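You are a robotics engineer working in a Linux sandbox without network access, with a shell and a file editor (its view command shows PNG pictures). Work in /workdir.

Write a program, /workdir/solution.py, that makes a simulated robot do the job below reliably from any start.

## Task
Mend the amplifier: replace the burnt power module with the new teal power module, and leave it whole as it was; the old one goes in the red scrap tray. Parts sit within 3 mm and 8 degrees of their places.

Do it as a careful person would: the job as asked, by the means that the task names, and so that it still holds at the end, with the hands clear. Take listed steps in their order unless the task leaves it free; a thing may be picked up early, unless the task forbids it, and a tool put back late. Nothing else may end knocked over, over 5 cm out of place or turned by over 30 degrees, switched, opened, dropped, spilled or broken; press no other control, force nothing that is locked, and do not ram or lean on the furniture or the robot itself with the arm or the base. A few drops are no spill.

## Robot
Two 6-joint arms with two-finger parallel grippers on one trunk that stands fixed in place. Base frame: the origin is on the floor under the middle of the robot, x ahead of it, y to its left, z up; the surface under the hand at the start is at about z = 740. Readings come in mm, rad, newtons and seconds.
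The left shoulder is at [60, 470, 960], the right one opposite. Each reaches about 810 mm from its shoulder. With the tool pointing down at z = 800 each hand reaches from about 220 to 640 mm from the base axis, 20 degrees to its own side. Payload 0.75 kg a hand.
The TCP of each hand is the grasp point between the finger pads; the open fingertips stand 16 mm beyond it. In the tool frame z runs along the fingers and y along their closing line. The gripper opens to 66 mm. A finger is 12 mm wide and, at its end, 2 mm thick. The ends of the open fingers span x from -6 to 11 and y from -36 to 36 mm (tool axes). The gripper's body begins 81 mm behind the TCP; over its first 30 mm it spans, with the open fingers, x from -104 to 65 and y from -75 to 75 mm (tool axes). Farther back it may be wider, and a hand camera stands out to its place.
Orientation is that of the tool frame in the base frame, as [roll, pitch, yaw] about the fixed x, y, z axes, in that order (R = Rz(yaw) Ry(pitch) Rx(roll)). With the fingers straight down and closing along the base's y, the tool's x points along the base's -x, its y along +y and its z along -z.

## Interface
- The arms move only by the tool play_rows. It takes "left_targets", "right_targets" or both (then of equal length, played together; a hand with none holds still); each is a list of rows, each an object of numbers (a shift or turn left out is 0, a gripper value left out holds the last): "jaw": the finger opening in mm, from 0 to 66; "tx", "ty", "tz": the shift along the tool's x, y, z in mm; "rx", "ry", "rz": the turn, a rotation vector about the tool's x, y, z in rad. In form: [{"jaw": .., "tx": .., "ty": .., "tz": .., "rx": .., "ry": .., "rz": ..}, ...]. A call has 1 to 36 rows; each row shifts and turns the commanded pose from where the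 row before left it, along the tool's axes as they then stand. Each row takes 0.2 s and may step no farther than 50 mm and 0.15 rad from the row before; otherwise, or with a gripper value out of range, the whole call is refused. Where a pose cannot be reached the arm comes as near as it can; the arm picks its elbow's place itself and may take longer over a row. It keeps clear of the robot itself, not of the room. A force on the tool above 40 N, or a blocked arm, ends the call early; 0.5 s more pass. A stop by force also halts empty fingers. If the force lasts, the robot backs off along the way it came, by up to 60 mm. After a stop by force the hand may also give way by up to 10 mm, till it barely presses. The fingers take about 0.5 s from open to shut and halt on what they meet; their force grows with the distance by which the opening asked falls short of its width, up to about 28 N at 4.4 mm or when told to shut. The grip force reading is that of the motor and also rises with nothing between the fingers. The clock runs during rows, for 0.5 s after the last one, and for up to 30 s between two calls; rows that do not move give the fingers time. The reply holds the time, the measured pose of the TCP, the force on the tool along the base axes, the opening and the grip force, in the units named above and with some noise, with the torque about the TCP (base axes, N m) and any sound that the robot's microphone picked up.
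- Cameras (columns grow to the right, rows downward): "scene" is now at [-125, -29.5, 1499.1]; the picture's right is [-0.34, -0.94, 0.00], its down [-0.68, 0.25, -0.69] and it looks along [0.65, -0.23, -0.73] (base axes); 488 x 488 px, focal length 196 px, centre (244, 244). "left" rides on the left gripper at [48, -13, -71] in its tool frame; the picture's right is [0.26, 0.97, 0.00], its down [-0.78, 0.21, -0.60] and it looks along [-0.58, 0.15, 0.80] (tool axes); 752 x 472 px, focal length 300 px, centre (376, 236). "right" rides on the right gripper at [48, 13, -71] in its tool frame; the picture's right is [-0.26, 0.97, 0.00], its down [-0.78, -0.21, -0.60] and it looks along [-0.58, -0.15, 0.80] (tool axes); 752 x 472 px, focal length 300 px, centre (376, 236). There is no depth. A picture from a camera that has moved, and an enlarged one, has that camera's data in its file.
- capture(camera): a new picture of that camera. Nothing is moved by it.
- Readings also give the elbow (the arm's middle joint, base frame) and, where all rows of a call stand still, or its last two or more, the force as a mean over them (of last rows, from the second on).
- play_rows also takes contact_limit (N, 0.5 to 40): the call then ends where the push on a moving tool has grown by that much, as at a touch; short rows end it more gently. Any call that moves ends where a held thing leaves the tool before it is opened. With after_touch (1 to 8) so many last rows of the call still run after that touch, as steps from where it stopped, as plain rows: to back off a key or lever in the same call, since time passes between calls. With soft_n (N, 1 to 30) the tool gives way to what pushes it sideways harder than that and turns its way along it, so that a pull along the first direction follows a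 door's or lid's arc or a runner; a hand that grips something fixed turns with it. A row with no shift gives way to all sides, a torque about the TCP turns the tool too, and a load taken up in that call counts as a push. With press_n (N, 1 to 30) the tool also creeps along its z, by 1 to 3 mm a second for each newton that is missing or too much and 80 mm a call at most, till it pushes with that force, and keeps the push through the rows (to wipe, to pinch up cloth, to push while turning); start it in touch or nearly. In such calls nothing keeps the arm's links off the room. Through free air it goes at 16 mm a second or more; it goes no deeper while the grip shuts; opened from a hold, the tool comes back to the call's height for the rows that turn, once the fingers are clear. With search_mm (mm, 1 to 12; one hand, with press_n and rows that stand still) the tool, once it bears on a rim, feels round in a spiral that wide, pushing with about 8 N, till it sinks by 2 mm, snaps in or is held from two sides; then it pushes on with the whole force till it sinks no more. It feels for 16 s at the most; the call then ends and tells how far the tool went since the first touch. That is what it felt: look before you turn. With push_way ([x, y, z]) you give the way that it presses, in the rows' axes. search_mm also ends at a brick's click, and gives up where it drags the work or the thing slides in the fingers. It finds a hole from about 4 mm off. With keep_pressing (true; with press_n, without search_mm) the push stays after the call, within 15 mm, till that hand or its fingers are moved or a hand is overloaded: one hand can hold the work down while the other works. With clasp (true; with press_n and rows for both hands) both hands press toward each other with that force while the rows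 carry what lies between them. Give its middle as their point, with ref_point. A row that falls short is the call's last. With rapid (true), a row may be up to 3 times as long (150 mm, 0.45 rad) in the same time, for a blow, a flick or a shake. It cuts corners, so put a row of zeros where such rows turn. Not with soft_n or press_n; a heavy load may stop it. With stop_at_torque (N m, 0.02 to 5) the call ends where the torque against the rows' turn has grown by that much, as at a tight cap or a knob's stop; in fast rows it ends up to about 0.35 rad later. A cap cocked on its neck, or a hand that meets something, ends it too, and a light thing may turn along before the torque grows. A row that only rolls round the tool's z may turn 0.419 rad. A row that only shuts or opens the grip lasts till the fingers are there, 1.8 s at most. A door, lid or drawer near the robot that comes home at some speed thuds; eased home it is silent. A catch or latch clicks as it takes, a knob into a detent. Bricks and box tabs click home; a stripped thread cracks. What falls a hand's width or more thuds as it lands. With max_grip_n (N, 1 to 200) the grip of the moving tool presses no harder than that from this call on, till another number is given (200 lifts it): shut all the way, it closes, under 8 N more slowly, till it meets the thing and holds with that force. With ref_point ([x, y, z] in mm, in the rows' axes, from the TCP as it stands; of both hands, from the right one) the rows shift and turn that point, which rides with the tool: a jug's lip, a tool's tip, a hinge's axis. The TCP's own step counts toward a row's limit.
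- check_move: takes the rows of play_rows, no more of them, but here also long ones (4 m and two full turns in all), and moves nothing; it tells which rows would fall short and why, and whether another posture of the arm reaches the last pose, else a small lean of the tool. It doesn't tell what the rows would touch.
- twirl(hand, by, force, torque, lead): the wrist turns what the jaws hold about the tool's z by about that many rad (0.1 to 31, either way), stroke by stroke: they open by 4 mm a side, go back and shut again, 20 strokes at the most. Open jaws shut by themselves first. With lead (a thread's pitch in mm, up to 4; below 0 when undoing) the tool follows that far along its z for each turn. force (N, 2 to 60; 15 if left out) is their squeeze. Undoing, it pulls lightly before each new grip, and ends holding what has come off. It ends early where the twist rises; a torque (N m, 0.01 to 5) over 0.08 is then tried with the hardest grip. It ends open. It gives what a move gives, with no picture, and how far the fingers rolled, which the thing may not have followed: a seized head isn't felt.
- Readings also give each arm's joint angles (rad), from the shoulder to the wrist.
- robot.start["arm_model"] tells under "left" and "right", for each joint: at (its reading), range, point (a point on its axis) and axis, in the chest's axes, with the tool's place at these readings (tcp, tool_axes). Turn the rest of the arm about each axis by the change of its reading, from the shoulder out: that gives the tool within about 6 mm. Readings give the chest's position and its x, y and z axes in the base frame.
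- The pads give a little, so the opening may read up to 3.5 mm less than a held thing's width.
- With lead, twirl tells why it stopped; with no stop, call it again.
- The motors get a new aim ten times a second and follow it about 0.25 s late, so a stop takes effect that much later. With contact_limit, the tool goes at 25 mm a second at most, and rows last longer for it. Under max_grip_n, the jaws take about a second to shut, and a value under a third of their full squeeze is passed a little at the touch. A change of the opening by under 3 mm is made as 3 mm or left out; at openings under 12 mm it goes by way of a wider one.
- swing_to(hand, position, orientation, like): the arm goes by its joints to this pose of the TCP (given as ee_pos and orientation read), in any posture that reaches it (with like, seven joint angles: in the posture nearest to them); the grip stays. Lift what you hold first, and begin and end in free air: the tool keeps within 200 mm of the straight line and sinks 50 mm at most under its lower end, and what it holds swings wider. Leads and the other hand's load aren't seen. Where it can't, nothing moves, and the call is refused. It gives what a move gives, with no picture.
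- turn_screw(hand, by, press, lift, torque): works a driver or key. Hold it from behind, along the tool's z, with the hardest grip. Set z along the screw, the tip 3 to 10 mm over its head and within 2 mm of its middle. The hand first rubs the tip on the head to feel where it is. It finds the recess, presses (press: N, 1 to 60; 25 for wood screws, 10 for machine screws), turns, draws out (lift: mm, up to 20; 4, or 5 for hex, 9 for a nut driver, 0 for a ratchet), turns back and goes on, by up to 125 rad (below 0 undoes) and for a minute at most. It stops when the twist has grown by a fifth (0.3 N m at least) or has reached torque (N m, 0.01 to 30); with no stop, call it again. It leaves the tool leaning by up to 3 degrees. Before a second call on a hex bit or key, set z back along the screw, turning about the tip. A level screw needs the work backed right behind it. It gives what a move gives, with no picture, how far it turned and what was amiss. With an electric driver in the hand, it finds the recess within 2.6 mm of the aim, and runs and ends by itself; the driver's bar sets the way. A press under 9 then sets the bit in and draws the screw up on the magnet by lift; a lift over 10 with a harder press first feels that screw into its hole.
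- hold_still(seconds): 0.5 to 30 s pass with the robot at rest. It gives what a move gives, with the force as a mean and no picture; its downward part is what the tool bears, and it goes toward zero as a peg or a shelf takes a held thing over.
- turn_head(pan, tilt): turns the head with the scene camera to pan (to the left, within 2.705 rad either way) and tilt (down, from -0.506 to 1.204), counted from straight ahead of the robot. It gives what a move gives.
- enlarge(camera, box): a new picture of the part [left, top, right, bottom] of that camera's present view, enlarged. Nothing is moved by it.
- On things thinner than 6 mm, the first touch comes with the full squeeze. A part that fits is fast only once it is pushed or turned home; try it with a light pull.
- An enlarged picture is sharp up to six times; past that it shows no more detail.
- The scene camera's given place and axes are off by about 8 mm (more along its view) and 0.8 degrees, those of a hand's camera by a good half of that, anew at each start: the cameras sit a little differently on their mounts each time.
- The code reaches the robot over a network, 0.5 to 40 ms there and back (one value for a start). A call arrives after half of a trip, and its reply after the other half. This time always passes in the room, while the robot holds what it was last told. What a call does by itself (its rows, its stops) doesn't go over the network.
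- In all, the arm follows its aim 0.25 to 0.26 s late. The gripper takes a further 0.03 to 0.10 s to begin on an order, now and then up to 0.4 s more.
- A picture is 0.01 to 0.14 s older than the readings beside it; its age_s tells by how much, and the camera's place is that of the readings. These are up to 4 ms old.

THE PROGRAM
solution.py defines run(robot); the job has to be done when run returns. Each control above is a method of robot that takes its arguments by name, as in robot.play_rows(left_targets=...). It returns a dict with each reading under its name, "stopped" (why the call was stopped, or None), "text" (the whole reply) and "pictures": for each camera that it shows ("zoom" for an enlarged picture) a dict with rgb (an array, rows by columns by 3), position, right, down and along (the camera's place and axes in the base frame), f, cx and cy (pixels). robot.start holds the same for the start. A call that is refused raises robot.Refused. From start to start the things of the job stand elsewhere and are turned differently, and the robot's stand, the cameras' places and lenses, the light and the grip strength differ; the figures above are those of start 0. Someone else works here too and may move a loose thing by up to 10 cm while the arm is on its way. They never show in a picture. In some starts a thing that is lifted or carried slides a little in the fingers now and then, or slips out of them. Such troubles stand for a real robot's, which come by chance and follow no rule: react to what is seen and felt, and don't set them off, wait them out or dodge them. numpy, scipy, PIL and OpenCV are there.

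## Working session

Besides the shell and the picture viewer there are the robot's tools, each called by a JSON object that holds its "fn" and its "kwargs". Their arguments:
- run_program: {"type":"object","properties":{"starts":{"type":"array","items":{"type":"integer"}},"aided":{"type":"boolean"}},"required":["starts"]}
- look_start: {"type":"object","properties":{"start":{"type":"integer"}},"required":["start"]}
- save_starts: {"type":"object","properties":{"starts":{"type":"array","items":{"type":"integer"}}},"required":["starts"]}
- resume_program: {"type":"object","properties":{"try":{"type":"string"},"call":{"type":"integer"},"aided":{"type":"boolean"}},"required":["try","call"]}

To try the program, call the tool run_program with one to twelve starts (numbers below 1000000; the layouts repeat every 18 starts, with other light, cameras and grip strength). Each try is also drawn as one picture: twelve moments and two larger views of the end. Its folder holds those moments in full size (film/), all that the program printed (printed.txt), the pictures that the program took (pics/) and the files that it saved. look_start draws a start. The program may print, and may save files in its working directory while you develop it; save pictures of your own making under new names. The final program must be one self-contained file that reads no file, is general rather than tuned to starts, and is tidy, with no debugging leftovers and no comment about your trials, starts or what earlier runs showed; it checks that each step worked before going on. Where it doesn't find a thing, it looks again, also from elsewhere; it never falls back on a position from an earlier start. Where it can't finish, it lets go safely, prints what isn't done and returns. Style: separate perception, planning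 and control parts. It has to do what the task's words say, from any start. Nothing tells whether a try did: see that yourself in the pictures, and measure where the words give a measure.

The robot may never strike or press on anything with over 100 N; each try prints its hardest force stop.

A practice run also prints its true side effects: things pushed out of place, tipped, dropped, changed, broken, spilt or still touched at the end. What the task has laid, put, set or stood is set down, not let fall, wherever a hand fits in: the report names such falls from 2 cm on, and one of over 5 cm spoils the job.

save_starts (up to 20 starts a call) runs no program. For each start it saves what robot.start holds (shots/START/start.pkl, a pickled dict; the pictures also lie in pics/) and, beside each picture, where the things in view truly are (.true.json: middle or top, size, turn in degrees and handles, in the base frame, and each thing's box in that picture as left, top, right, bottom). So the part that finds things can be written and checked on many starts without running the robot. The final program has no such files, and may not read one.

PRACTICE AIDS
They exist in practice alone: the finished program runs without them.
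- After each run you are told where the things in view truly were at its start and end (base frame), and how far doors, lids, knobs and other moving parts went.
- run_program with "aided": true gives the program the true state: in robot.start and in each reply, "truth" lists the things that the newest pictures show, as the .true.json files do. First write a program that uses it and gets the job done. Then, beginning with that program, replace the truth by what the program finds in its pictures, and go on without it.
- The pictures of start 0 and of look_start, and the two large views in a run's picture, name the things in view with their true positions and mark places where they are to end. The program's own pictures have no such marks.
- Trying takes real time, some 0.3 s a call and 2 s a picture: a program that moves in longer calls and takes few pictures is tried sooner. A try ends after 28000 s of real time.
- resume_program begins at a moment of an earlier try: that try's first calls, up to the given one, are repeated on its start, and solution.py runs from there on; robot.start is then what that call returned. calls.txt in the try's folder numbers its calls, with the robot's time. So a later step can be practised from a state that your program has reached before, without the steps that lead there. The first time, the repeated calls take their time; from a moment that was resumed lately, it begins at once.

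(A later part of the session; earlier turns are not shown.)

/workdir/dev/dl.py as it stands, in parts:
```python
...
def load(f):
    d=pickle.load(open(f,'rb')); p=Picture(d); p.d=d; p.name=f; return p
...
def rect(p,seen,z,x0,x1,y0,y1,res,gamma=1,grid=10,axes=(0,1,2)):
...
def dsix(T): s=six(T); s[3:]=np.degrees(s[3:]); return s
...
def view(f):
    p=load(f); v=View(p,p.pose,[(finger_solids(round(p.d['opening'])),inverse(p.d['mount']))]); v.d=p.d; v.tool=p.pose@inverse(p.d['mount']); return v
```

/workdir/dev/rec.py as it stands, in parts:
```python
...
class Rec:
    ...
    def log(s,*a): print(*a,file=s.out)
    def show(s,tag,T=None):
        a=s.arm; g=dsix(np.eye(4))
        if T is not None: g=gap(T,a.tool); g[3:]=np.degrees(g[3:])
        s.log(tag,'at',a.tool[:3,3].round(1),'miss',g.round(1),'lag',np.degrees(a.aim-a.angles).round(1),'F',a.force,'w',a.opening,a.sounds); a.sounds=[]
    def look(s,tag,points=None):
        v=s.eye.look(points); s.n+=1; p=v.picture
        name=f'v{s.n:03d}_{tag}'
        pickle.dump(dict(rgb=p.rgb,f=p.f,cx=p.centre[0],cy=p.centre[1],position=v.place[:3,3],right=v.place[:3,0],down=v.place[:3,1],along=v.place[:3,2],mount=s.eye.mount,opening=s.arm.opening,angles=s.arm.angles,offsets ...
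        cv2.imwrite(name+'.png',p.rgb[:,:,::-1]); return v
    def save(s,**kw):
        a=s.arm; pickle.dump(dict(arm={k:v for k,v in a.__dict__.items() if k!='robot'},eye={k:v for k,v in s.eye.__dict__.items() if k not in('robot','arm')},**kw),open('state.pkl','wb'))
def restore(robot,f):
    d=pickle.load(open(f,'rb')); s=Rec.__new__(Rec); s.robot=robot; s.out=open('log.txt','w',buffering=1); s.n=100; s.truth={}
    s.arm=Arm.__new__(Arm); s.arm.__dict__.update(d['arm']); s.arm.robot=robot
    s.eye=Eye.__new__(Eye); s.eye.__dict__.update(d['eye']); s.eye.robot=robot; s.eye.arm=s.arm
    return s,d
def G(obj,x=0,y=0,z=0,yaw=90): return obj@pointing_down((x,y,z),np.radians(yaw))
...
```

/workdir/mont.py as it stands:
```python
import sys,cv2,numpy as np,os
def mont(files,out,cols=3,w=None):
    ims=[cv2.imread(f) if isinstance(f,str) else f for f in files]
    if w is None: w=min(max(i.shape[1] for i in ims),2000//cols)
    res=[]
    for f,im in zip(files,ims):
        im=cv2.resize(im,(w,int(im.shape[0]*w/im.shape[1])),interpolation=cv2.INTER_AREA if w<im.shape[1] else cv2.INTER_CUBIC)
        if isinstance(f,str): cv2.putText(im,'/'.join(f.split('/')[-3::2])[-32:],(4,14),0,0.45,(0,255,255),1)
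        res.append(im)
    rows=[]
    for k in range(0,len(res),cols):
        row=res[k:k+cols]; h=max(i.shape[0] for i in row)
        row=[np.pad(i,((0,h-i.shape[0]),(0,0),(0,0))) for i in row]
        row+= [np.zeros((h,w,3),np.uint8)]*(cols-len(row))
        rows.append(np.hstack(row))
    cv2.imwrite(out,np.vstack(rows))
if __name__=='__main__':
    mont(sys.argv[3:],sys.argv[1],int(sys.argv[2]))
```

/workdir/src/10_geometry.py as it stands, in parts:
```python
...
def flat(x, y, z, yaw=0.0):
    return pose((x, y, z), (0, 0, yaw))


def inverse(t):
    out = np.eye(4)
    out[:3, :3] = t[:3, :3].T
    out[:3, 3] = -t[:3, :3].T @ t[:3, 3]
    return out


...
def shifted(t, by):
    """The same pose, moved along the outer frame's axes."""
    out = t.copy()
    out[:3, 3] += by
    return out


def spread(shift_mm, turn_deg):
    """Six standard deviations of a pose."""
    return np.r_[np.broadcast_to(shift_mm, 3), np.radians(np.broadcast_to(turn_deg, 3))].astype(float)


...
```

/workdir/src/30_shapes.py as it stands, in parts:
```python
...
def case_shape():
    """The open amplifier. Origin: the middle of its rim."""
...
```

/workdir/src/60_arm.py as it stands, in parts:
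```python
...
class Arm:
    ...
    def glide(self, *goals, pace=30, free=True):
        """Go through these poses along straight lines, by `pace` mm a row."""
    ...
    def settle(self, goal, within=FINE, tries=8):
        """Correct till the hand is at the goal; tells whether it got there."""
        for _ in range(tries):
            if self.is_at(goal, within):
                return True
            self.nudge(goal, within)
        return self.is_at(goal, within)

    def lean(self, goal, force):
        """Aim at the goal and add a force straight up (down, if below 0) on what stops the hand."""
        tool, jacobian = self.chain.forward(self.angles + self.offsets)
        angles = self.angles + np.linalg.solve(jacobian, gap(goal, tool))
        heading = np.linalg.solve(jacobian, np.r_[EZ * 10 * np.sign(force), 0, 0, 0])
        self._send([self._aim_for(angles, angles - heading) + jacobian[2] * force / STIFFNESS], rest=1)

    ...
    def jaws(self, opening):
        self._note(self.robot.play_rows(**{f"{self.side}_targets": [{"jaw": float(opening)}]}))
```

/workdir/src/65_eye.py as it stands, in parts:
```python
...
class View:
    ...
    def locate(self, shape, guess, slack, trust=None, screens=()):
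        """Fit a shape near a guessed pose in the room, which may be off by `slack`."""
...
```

View /workdir/tmp/m.png

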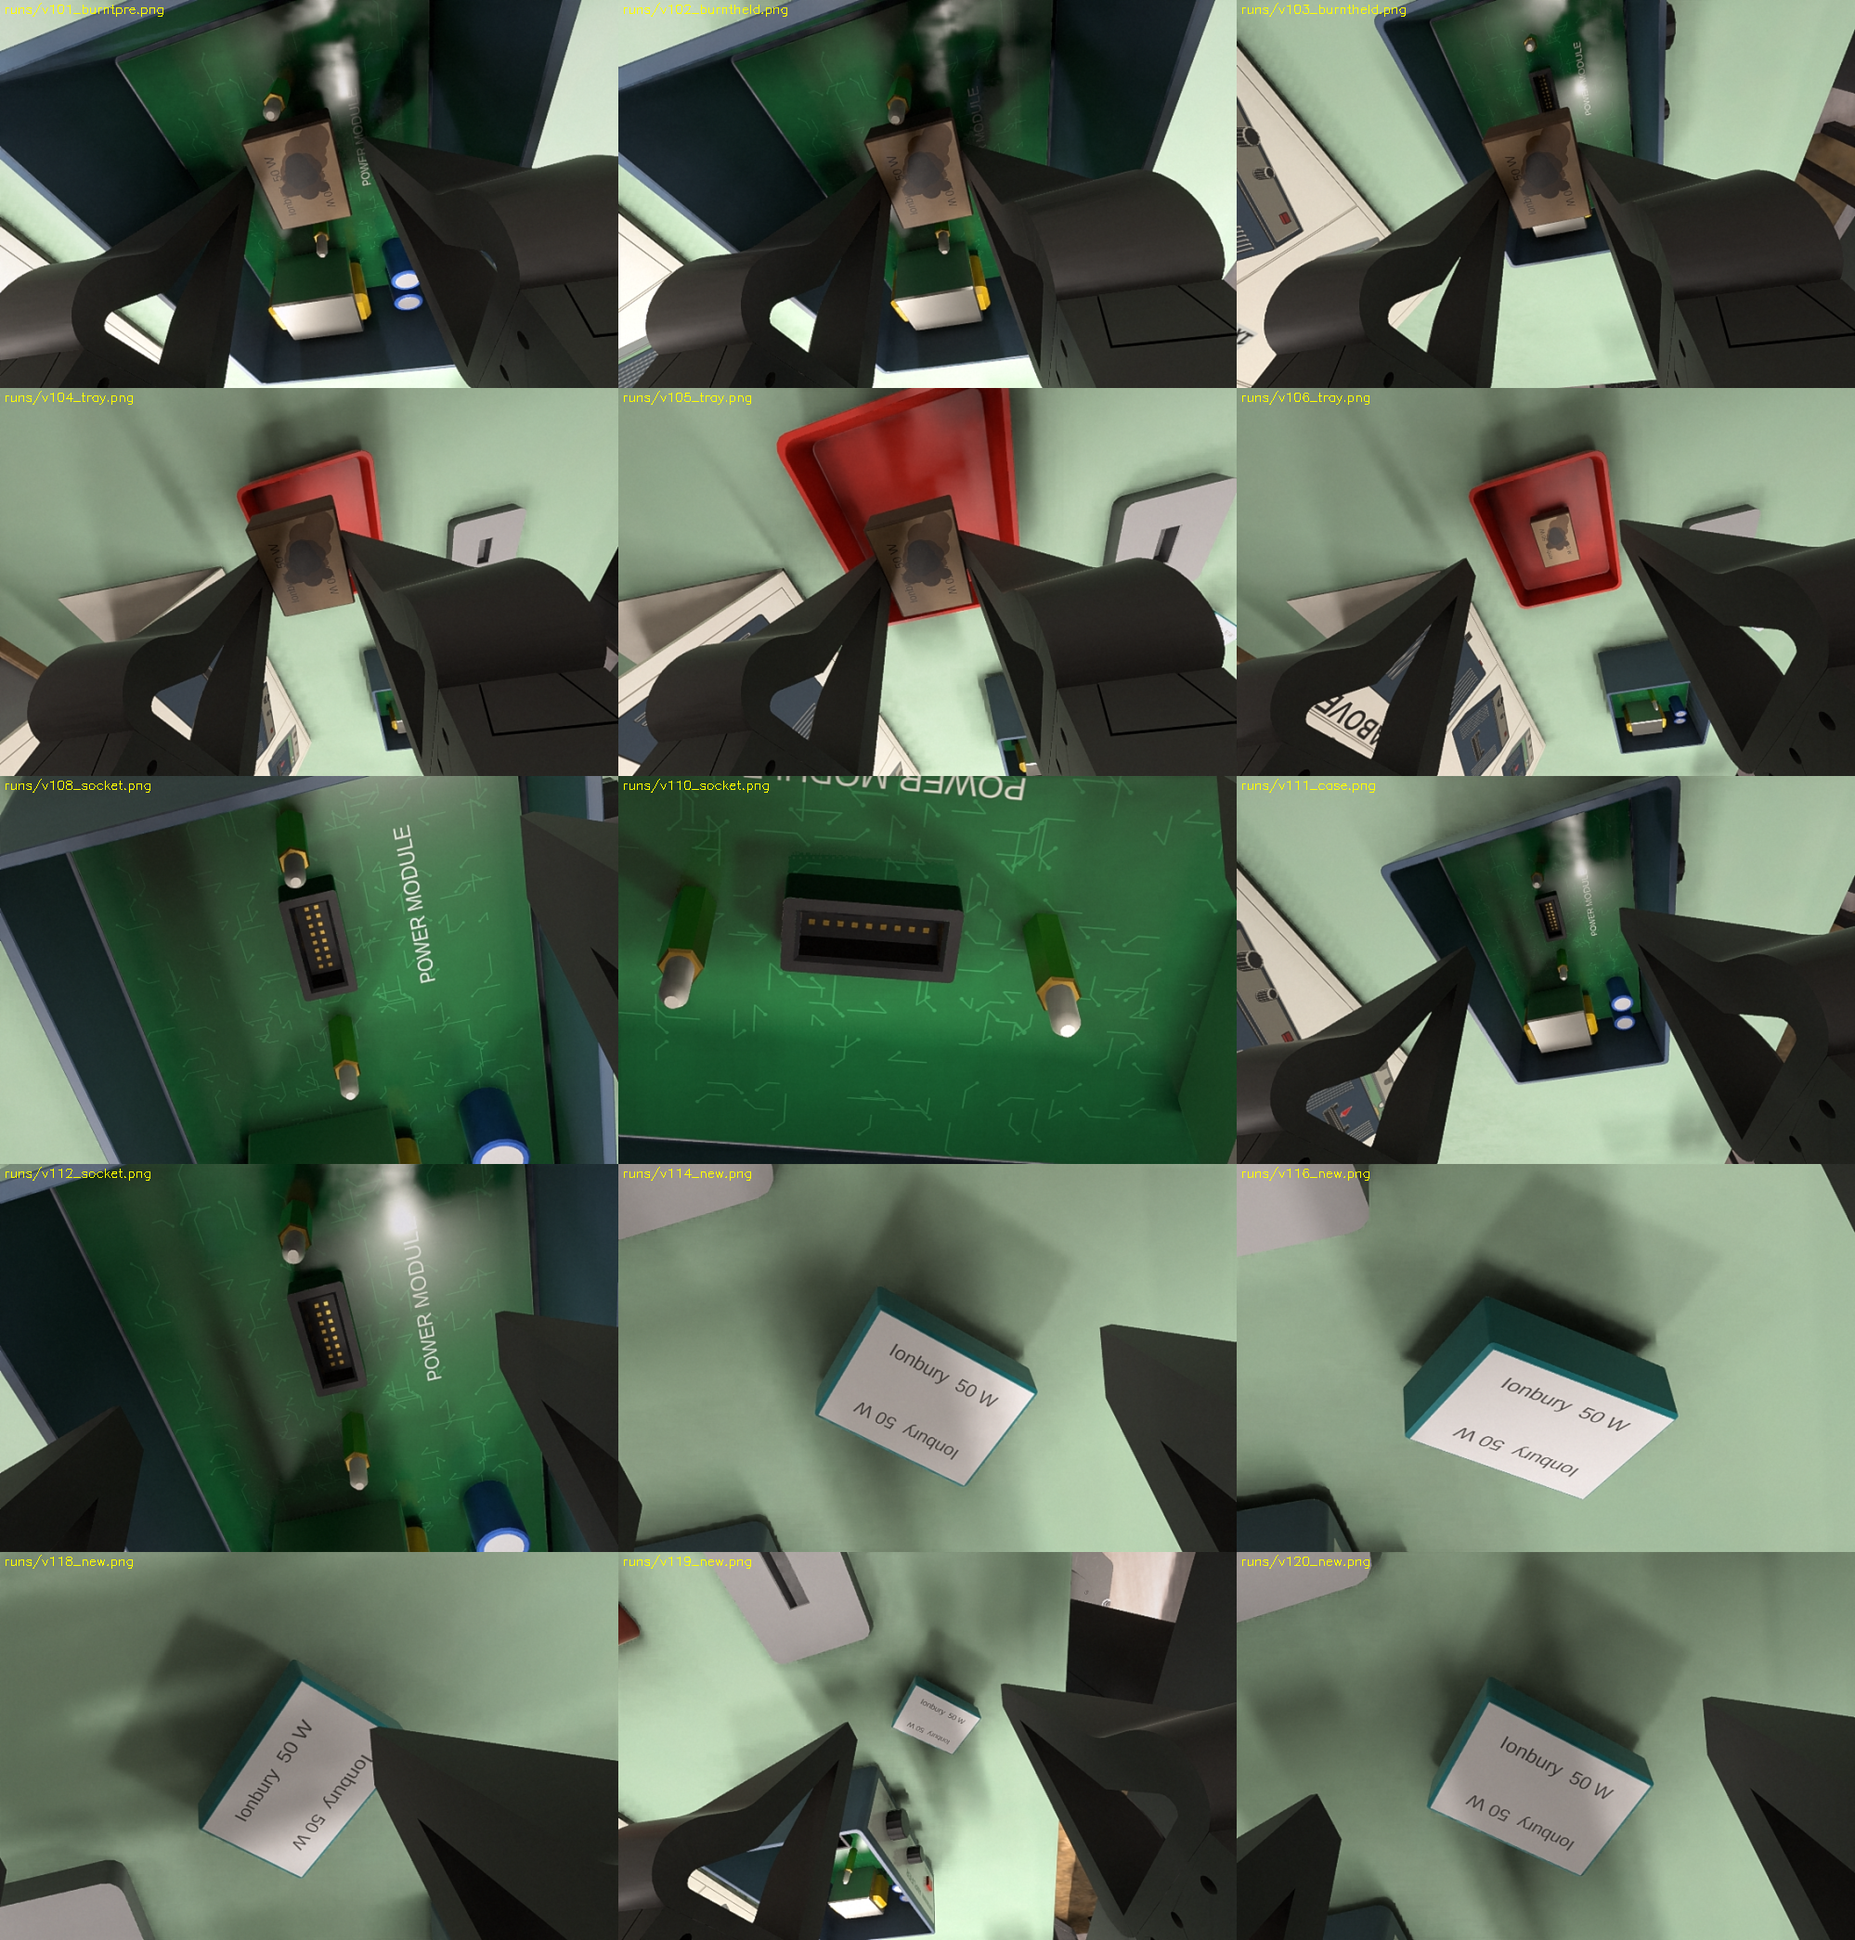

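```bash
cd /workdir; cat > dev/t8.py <<'E'
from dl import *
d=pickle.load(open('runs/013_start4/state.pkl','rb')); case=d['case']; C={}
for f in sorted(glob.glob('runs/014_start4/v1*.pkl')):
    if 'burnt' in f or 'case' in f:
        v=view(f); fit=v.locate(case_shape(),case,spread(4,1.5),spread(10,4)); print(f[-18:],round(fit.share,2),fit.count,dsix(fit.pose)); C[int(f.split('/v')[1][:3])]=fit.pose
ims=[]
for n in(107,109,111):
    v=view(glob.glob(f'runs/014_start4/v{n+1}*.pkl')[0]); ims.append(rect(v.picture,inverse(v.place)@C[n],-40,-20,20,-66,10,.08))
v=view('runs/014_start4/v110_socket.pkl'); ims.append(rect(v.picture,inverse(v.place)@C[109],0,-66,10,-60,-10,.08,axes=(1,2,0)).transpose(1,0,2)[::-1].copy())
mont(ims,'tmp/m.png',2)
E
PYTHONPATH=$PYTHONPATH:dev python3 dev/t8.py; ls runs/014_start4/film
```

```text
/v101_burntpre.pkl 0.97 140 [396.95 -24.89 800.99  -0.    -0.12   0.59]
v102_burntheld.pkl 0.97 105 [397.02 -20.14 804.91  -3.14  -0.35   0.2 ]
v103_burntheld.pkl 1.0 166 [393.91 -32.1  801.17  -0.02  -0.08   0.37]
art4/v107_case.pkl 0.93 309 [393.95 -31.92 801.87  -0.06  -0.44   0.25]
art4/v109_case.pkl 1.0 244 [395.05 -32.22 800.73  -0.13  -0.01   0.25]
art4/v111_case.pkl 0.99 235 [394.42 -32.36 801.26  -0.02  -0.19   0.33]
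00_0s.png
01_11s.png
02_23s.png
03_42s.png
04_57s.png
05_67s.png
06_79s.png
07_90s.png
08_101s.png
09_120s.png
10_135s.png
11_142s.png
```

View /workdir/tmp/m.png

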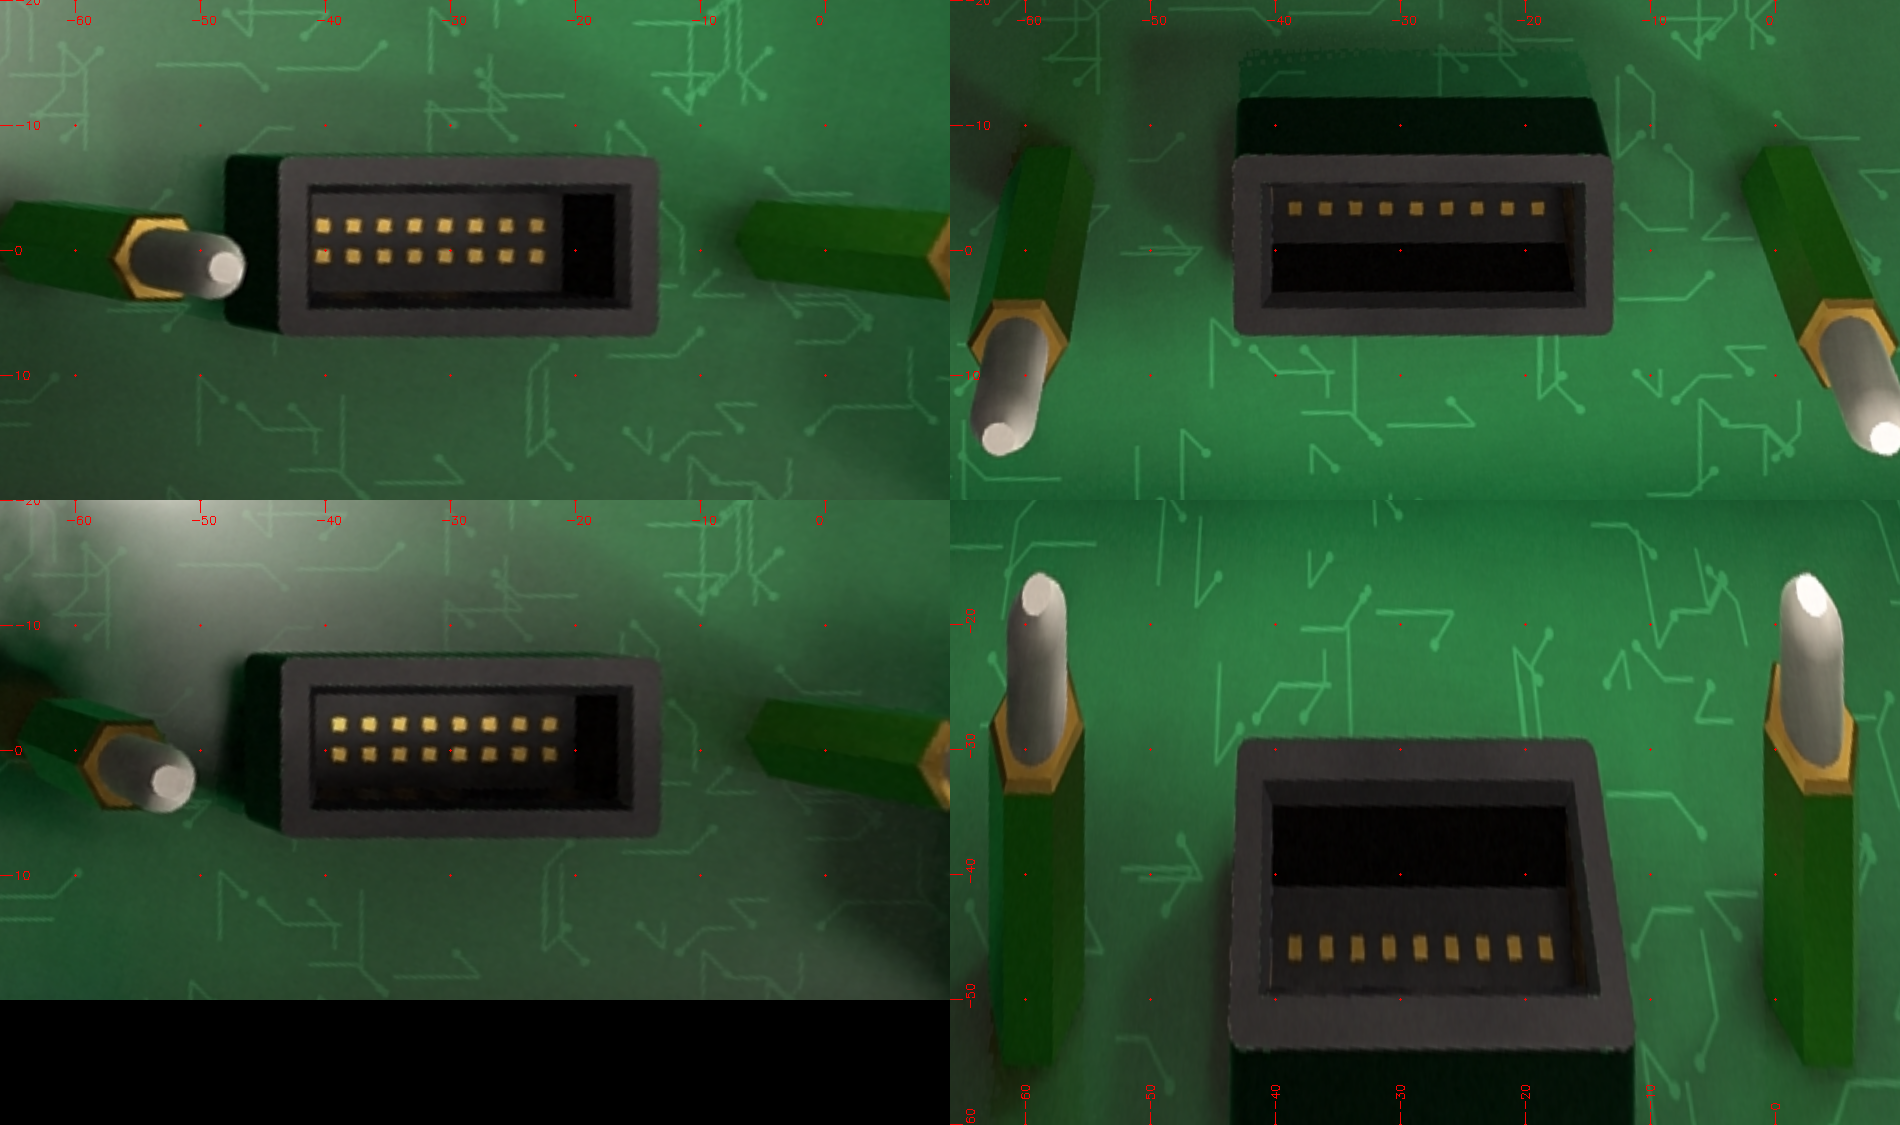

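View /workdir/runs/014_start4/film.png

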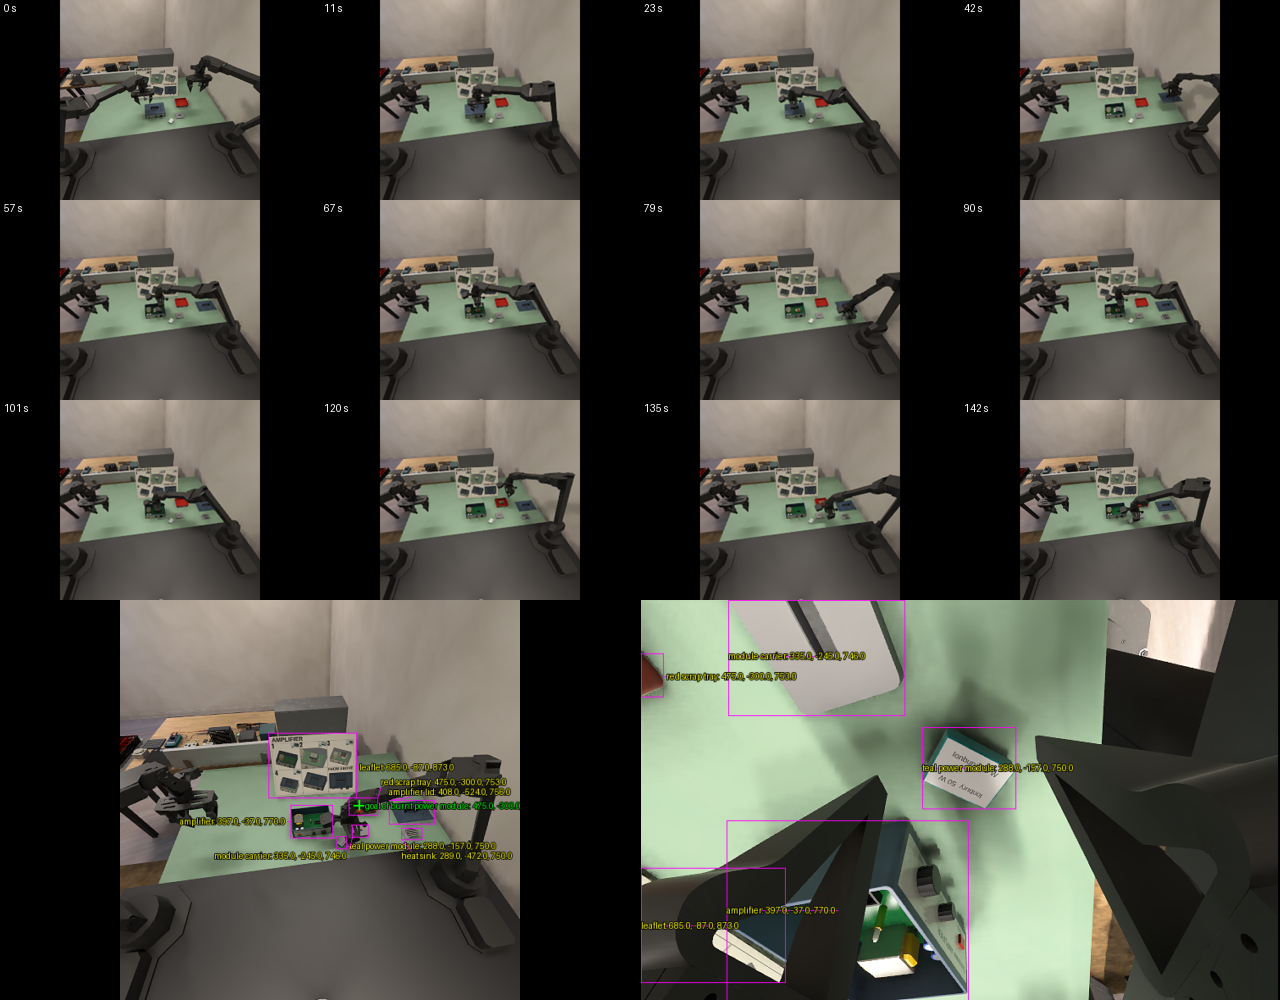

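```bash
cd /workdir; cat > dev/e7.py <<'E'
import sys; sys.path.insert(0,'/workdir/dev')
from rec import *
def run(robot):
    x,d=restore(robot,'/workdir/runs/013_start4/state.pkl'); a=x.arm; case=d['case']
    burnt=case@flat(0,-28,-28); T=G(burnt,0,2.8,3)
    a.glide(T,pace=10); x.log(a.settle(T)); x.show('pre',T)
    a.jaws(0); x.show('grip',T); x.save(case=case,T=T)
    for k in range(1,13):
        a.lean(shifted(T,[0,0,3*k]),5); a.robot.play_rows(right_targets=[{}]*2); heard=bool(a.sounds); x.show('up',T)
        v=x.look('up'); f=v.locate(case_shape(),case,spread(3,1.5),spread(10,4)); case=f.pose; x.log('   case',round(f.share,2),dsix(case))
        if heard: break
E
cp dev/e7.py solution.py
```

```text
(no output)
```

{"fn": "resume_program", "kwargs": {"try": "013_start4", "call": 83, "aided": true}}

```text
start 4: the program ran to its end; ended at 116 s after 31 calls; force stops 0; side effects: amp burnt is still touched; picture: runs/015_start4/film.png
truly, at the start (base frame, mm): teal power module middle [288.0, -157.0, 750.0], turned 135.0 degrees; amplifier lid middle [405.0, -30.0, 810.0], turned -90.0 degrees; red scrap tray top [475.0, -300.0, 744.0], turned -90.0 degrees; amplifier middle [399.0, -30.0, 770.0], turned -90.0 degrees; module carrier middle [335.0, -245.0, 746.0], turned -90.0 degrees; red scrap tray middle [475.0, -300.0, 753.0], turned -90.0 degrees; leaflet middle [685.0, -87.0, 873.0], turned -94.0 degrees
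truly, at the end (base frame, mm): teal power module middle [288.0, -157.0, 750.0], turned 135.0 degrees; heat sink middle [289.0, -472.0, 750.0], turned -90.0 degrees; amplifier lid middle [408.0, -524.0, 756.0], turned -91.0 degrees; burnt power module middle [406.0, -53.0, 797.0], turned -90.0 degrees; red scrap tray top [475.0, -300.0, 744.0], turned -90.0 degrees; amplifier middle [398.0, -33.0, 770.0], turned -90.0 degrees; module carrier middle [335.0, -245.0, 746.0], turned -90.0 degrees; red scrap tray middle [475.0, -300.0, 753.0], turned -90.0 degrees; leaflet middle [685.0, -87.0, 873.0], turned -94.0 degrees
```

```bash
cd /workdir; sed 's/  */ /g' runs/015_start4/log.txt; head -8 runs/015_start4/calls.txt; tail -3 runs/015_start4/calls.txt
```

```text
True
pre at [395.8 -51.7 775.3] miss [ 0.4 0.4 1. 0.2 -0.1 0. ] lag [-0.1 -0. -2. 0.3 1.2 -0.4] F [ -8.6 -10.6 0.6] w 50.2 []
grip at [396.3 -51.8 775.5] miss [-0.1 0.5 0.8 0.2 -0.1 0.1] lag [-0. -0.1 -1.9 0.3 1.1 -0.4] F [-6.5 -8.5 2. ] w 30.7 []
up at [396. -50.7 780.2] miss [ 0.1 -0.6 -4. 0. -0.2 0.1] lag [-0.1 -3.4 -1.7 0.1 0.7 -0.4] F [ 6.8 9. -12.1] w 30.7 []
 case 0.98 [395.96 -21.97 804. -2.36 -0.13 0.19]
up at [395.7 -50.8 782.8] miss [ 0.5 -0.5 -6.6 0.2 -0.4 0.2] lag [-0.1 -3.5 -1.5 0. 0.3 -0.4] F [ 1. 1.9 -12.1] w 30.7 []
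 case 0.92 [395.4 -21.32 805.63 -3.79 0.07 0.33]
up at [395.7 -50.3 785.8] miss [ 0.5 -1. -9.5 0. -0.4 0.1] lag [-0.1 -3.6 -1.5 -0.1 0.4 -0.3] F [ 2.1 2.9 -13.7] w 30.7 []
 case 0.96 [395.63 -19.53 807.38 -5.08 -0.11 -0. ]
up at [395.7 -50.1 787.4] miss [ 0.5 -1.2 -11.1 0. -0.4 0.1] lag [-0.1 -3.7 -1.4 -0.1 0.6 -0.3] F [ 1.7 3. -13.1] w 30.7 []
 case 0.91 [395.18 -18.85 808.26 -6.29 -0.04 0.12]
up at [395.7 -49.8 791.1] miss [ 0.4 -1.5 -14.8 0. -0.4 0.1] lag [-0.1 -3.7 -1.3 -0.1 0.4 -0.3] F [ 1.9 4.1 -12.5] w 30.7 []
 case 0.91 [395.29 -17.63 810.71 -7.57 -0.03 0.45]
up at [395.6 -50. 794.1] miss [ 0.6 -1.3 -17.8 0. -0.4 0.1] lag [-0.1 -3.7 -1.4 -0.1 0.5 -0.3] F [ 1.9 3.9 -12.5] w 30.7 []
 case 0.89 [395.1 -16.97 812.55 -8.88 -0.19 0.37]
up at [395.5 -50.1 796.7] miss [ 0.7 -1.2 -20.4 0.1 -0.4 0.1] lag [-0.1 -3.7 -1.4 0. 0.4 -0.3] F [ 1.8 4.3 -13.5] w 30.7 []
 case 0.86 [394.75 -16.22 813.91 -10.3 -0.45 0.33]
up at [397.8 -47.6 810.3] miss [ -1.6 -3.7 -34.1 -0.7 0.1 0.1] lag [-0.1 -2.8 -1. -0.1 0.1 -0.2] F [ 0.8 2.5 -5.8] w 30.7 ['pop']
 case 0.45 [395.13 -15.27 801.21 -5.39 -1.37 -2.82]
1 2.6 s play_rows
2 3.3 s swing_to
3 5.4 s play_rows
4 6.4 s play_rows
5 6.4 s capture
6 7.3 s play_rows
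7 7.4 s capture
8 10.9 s play_rows
112 114.6 s play_rows
113 115.5 s play_rows
114 115.6 s capture
```

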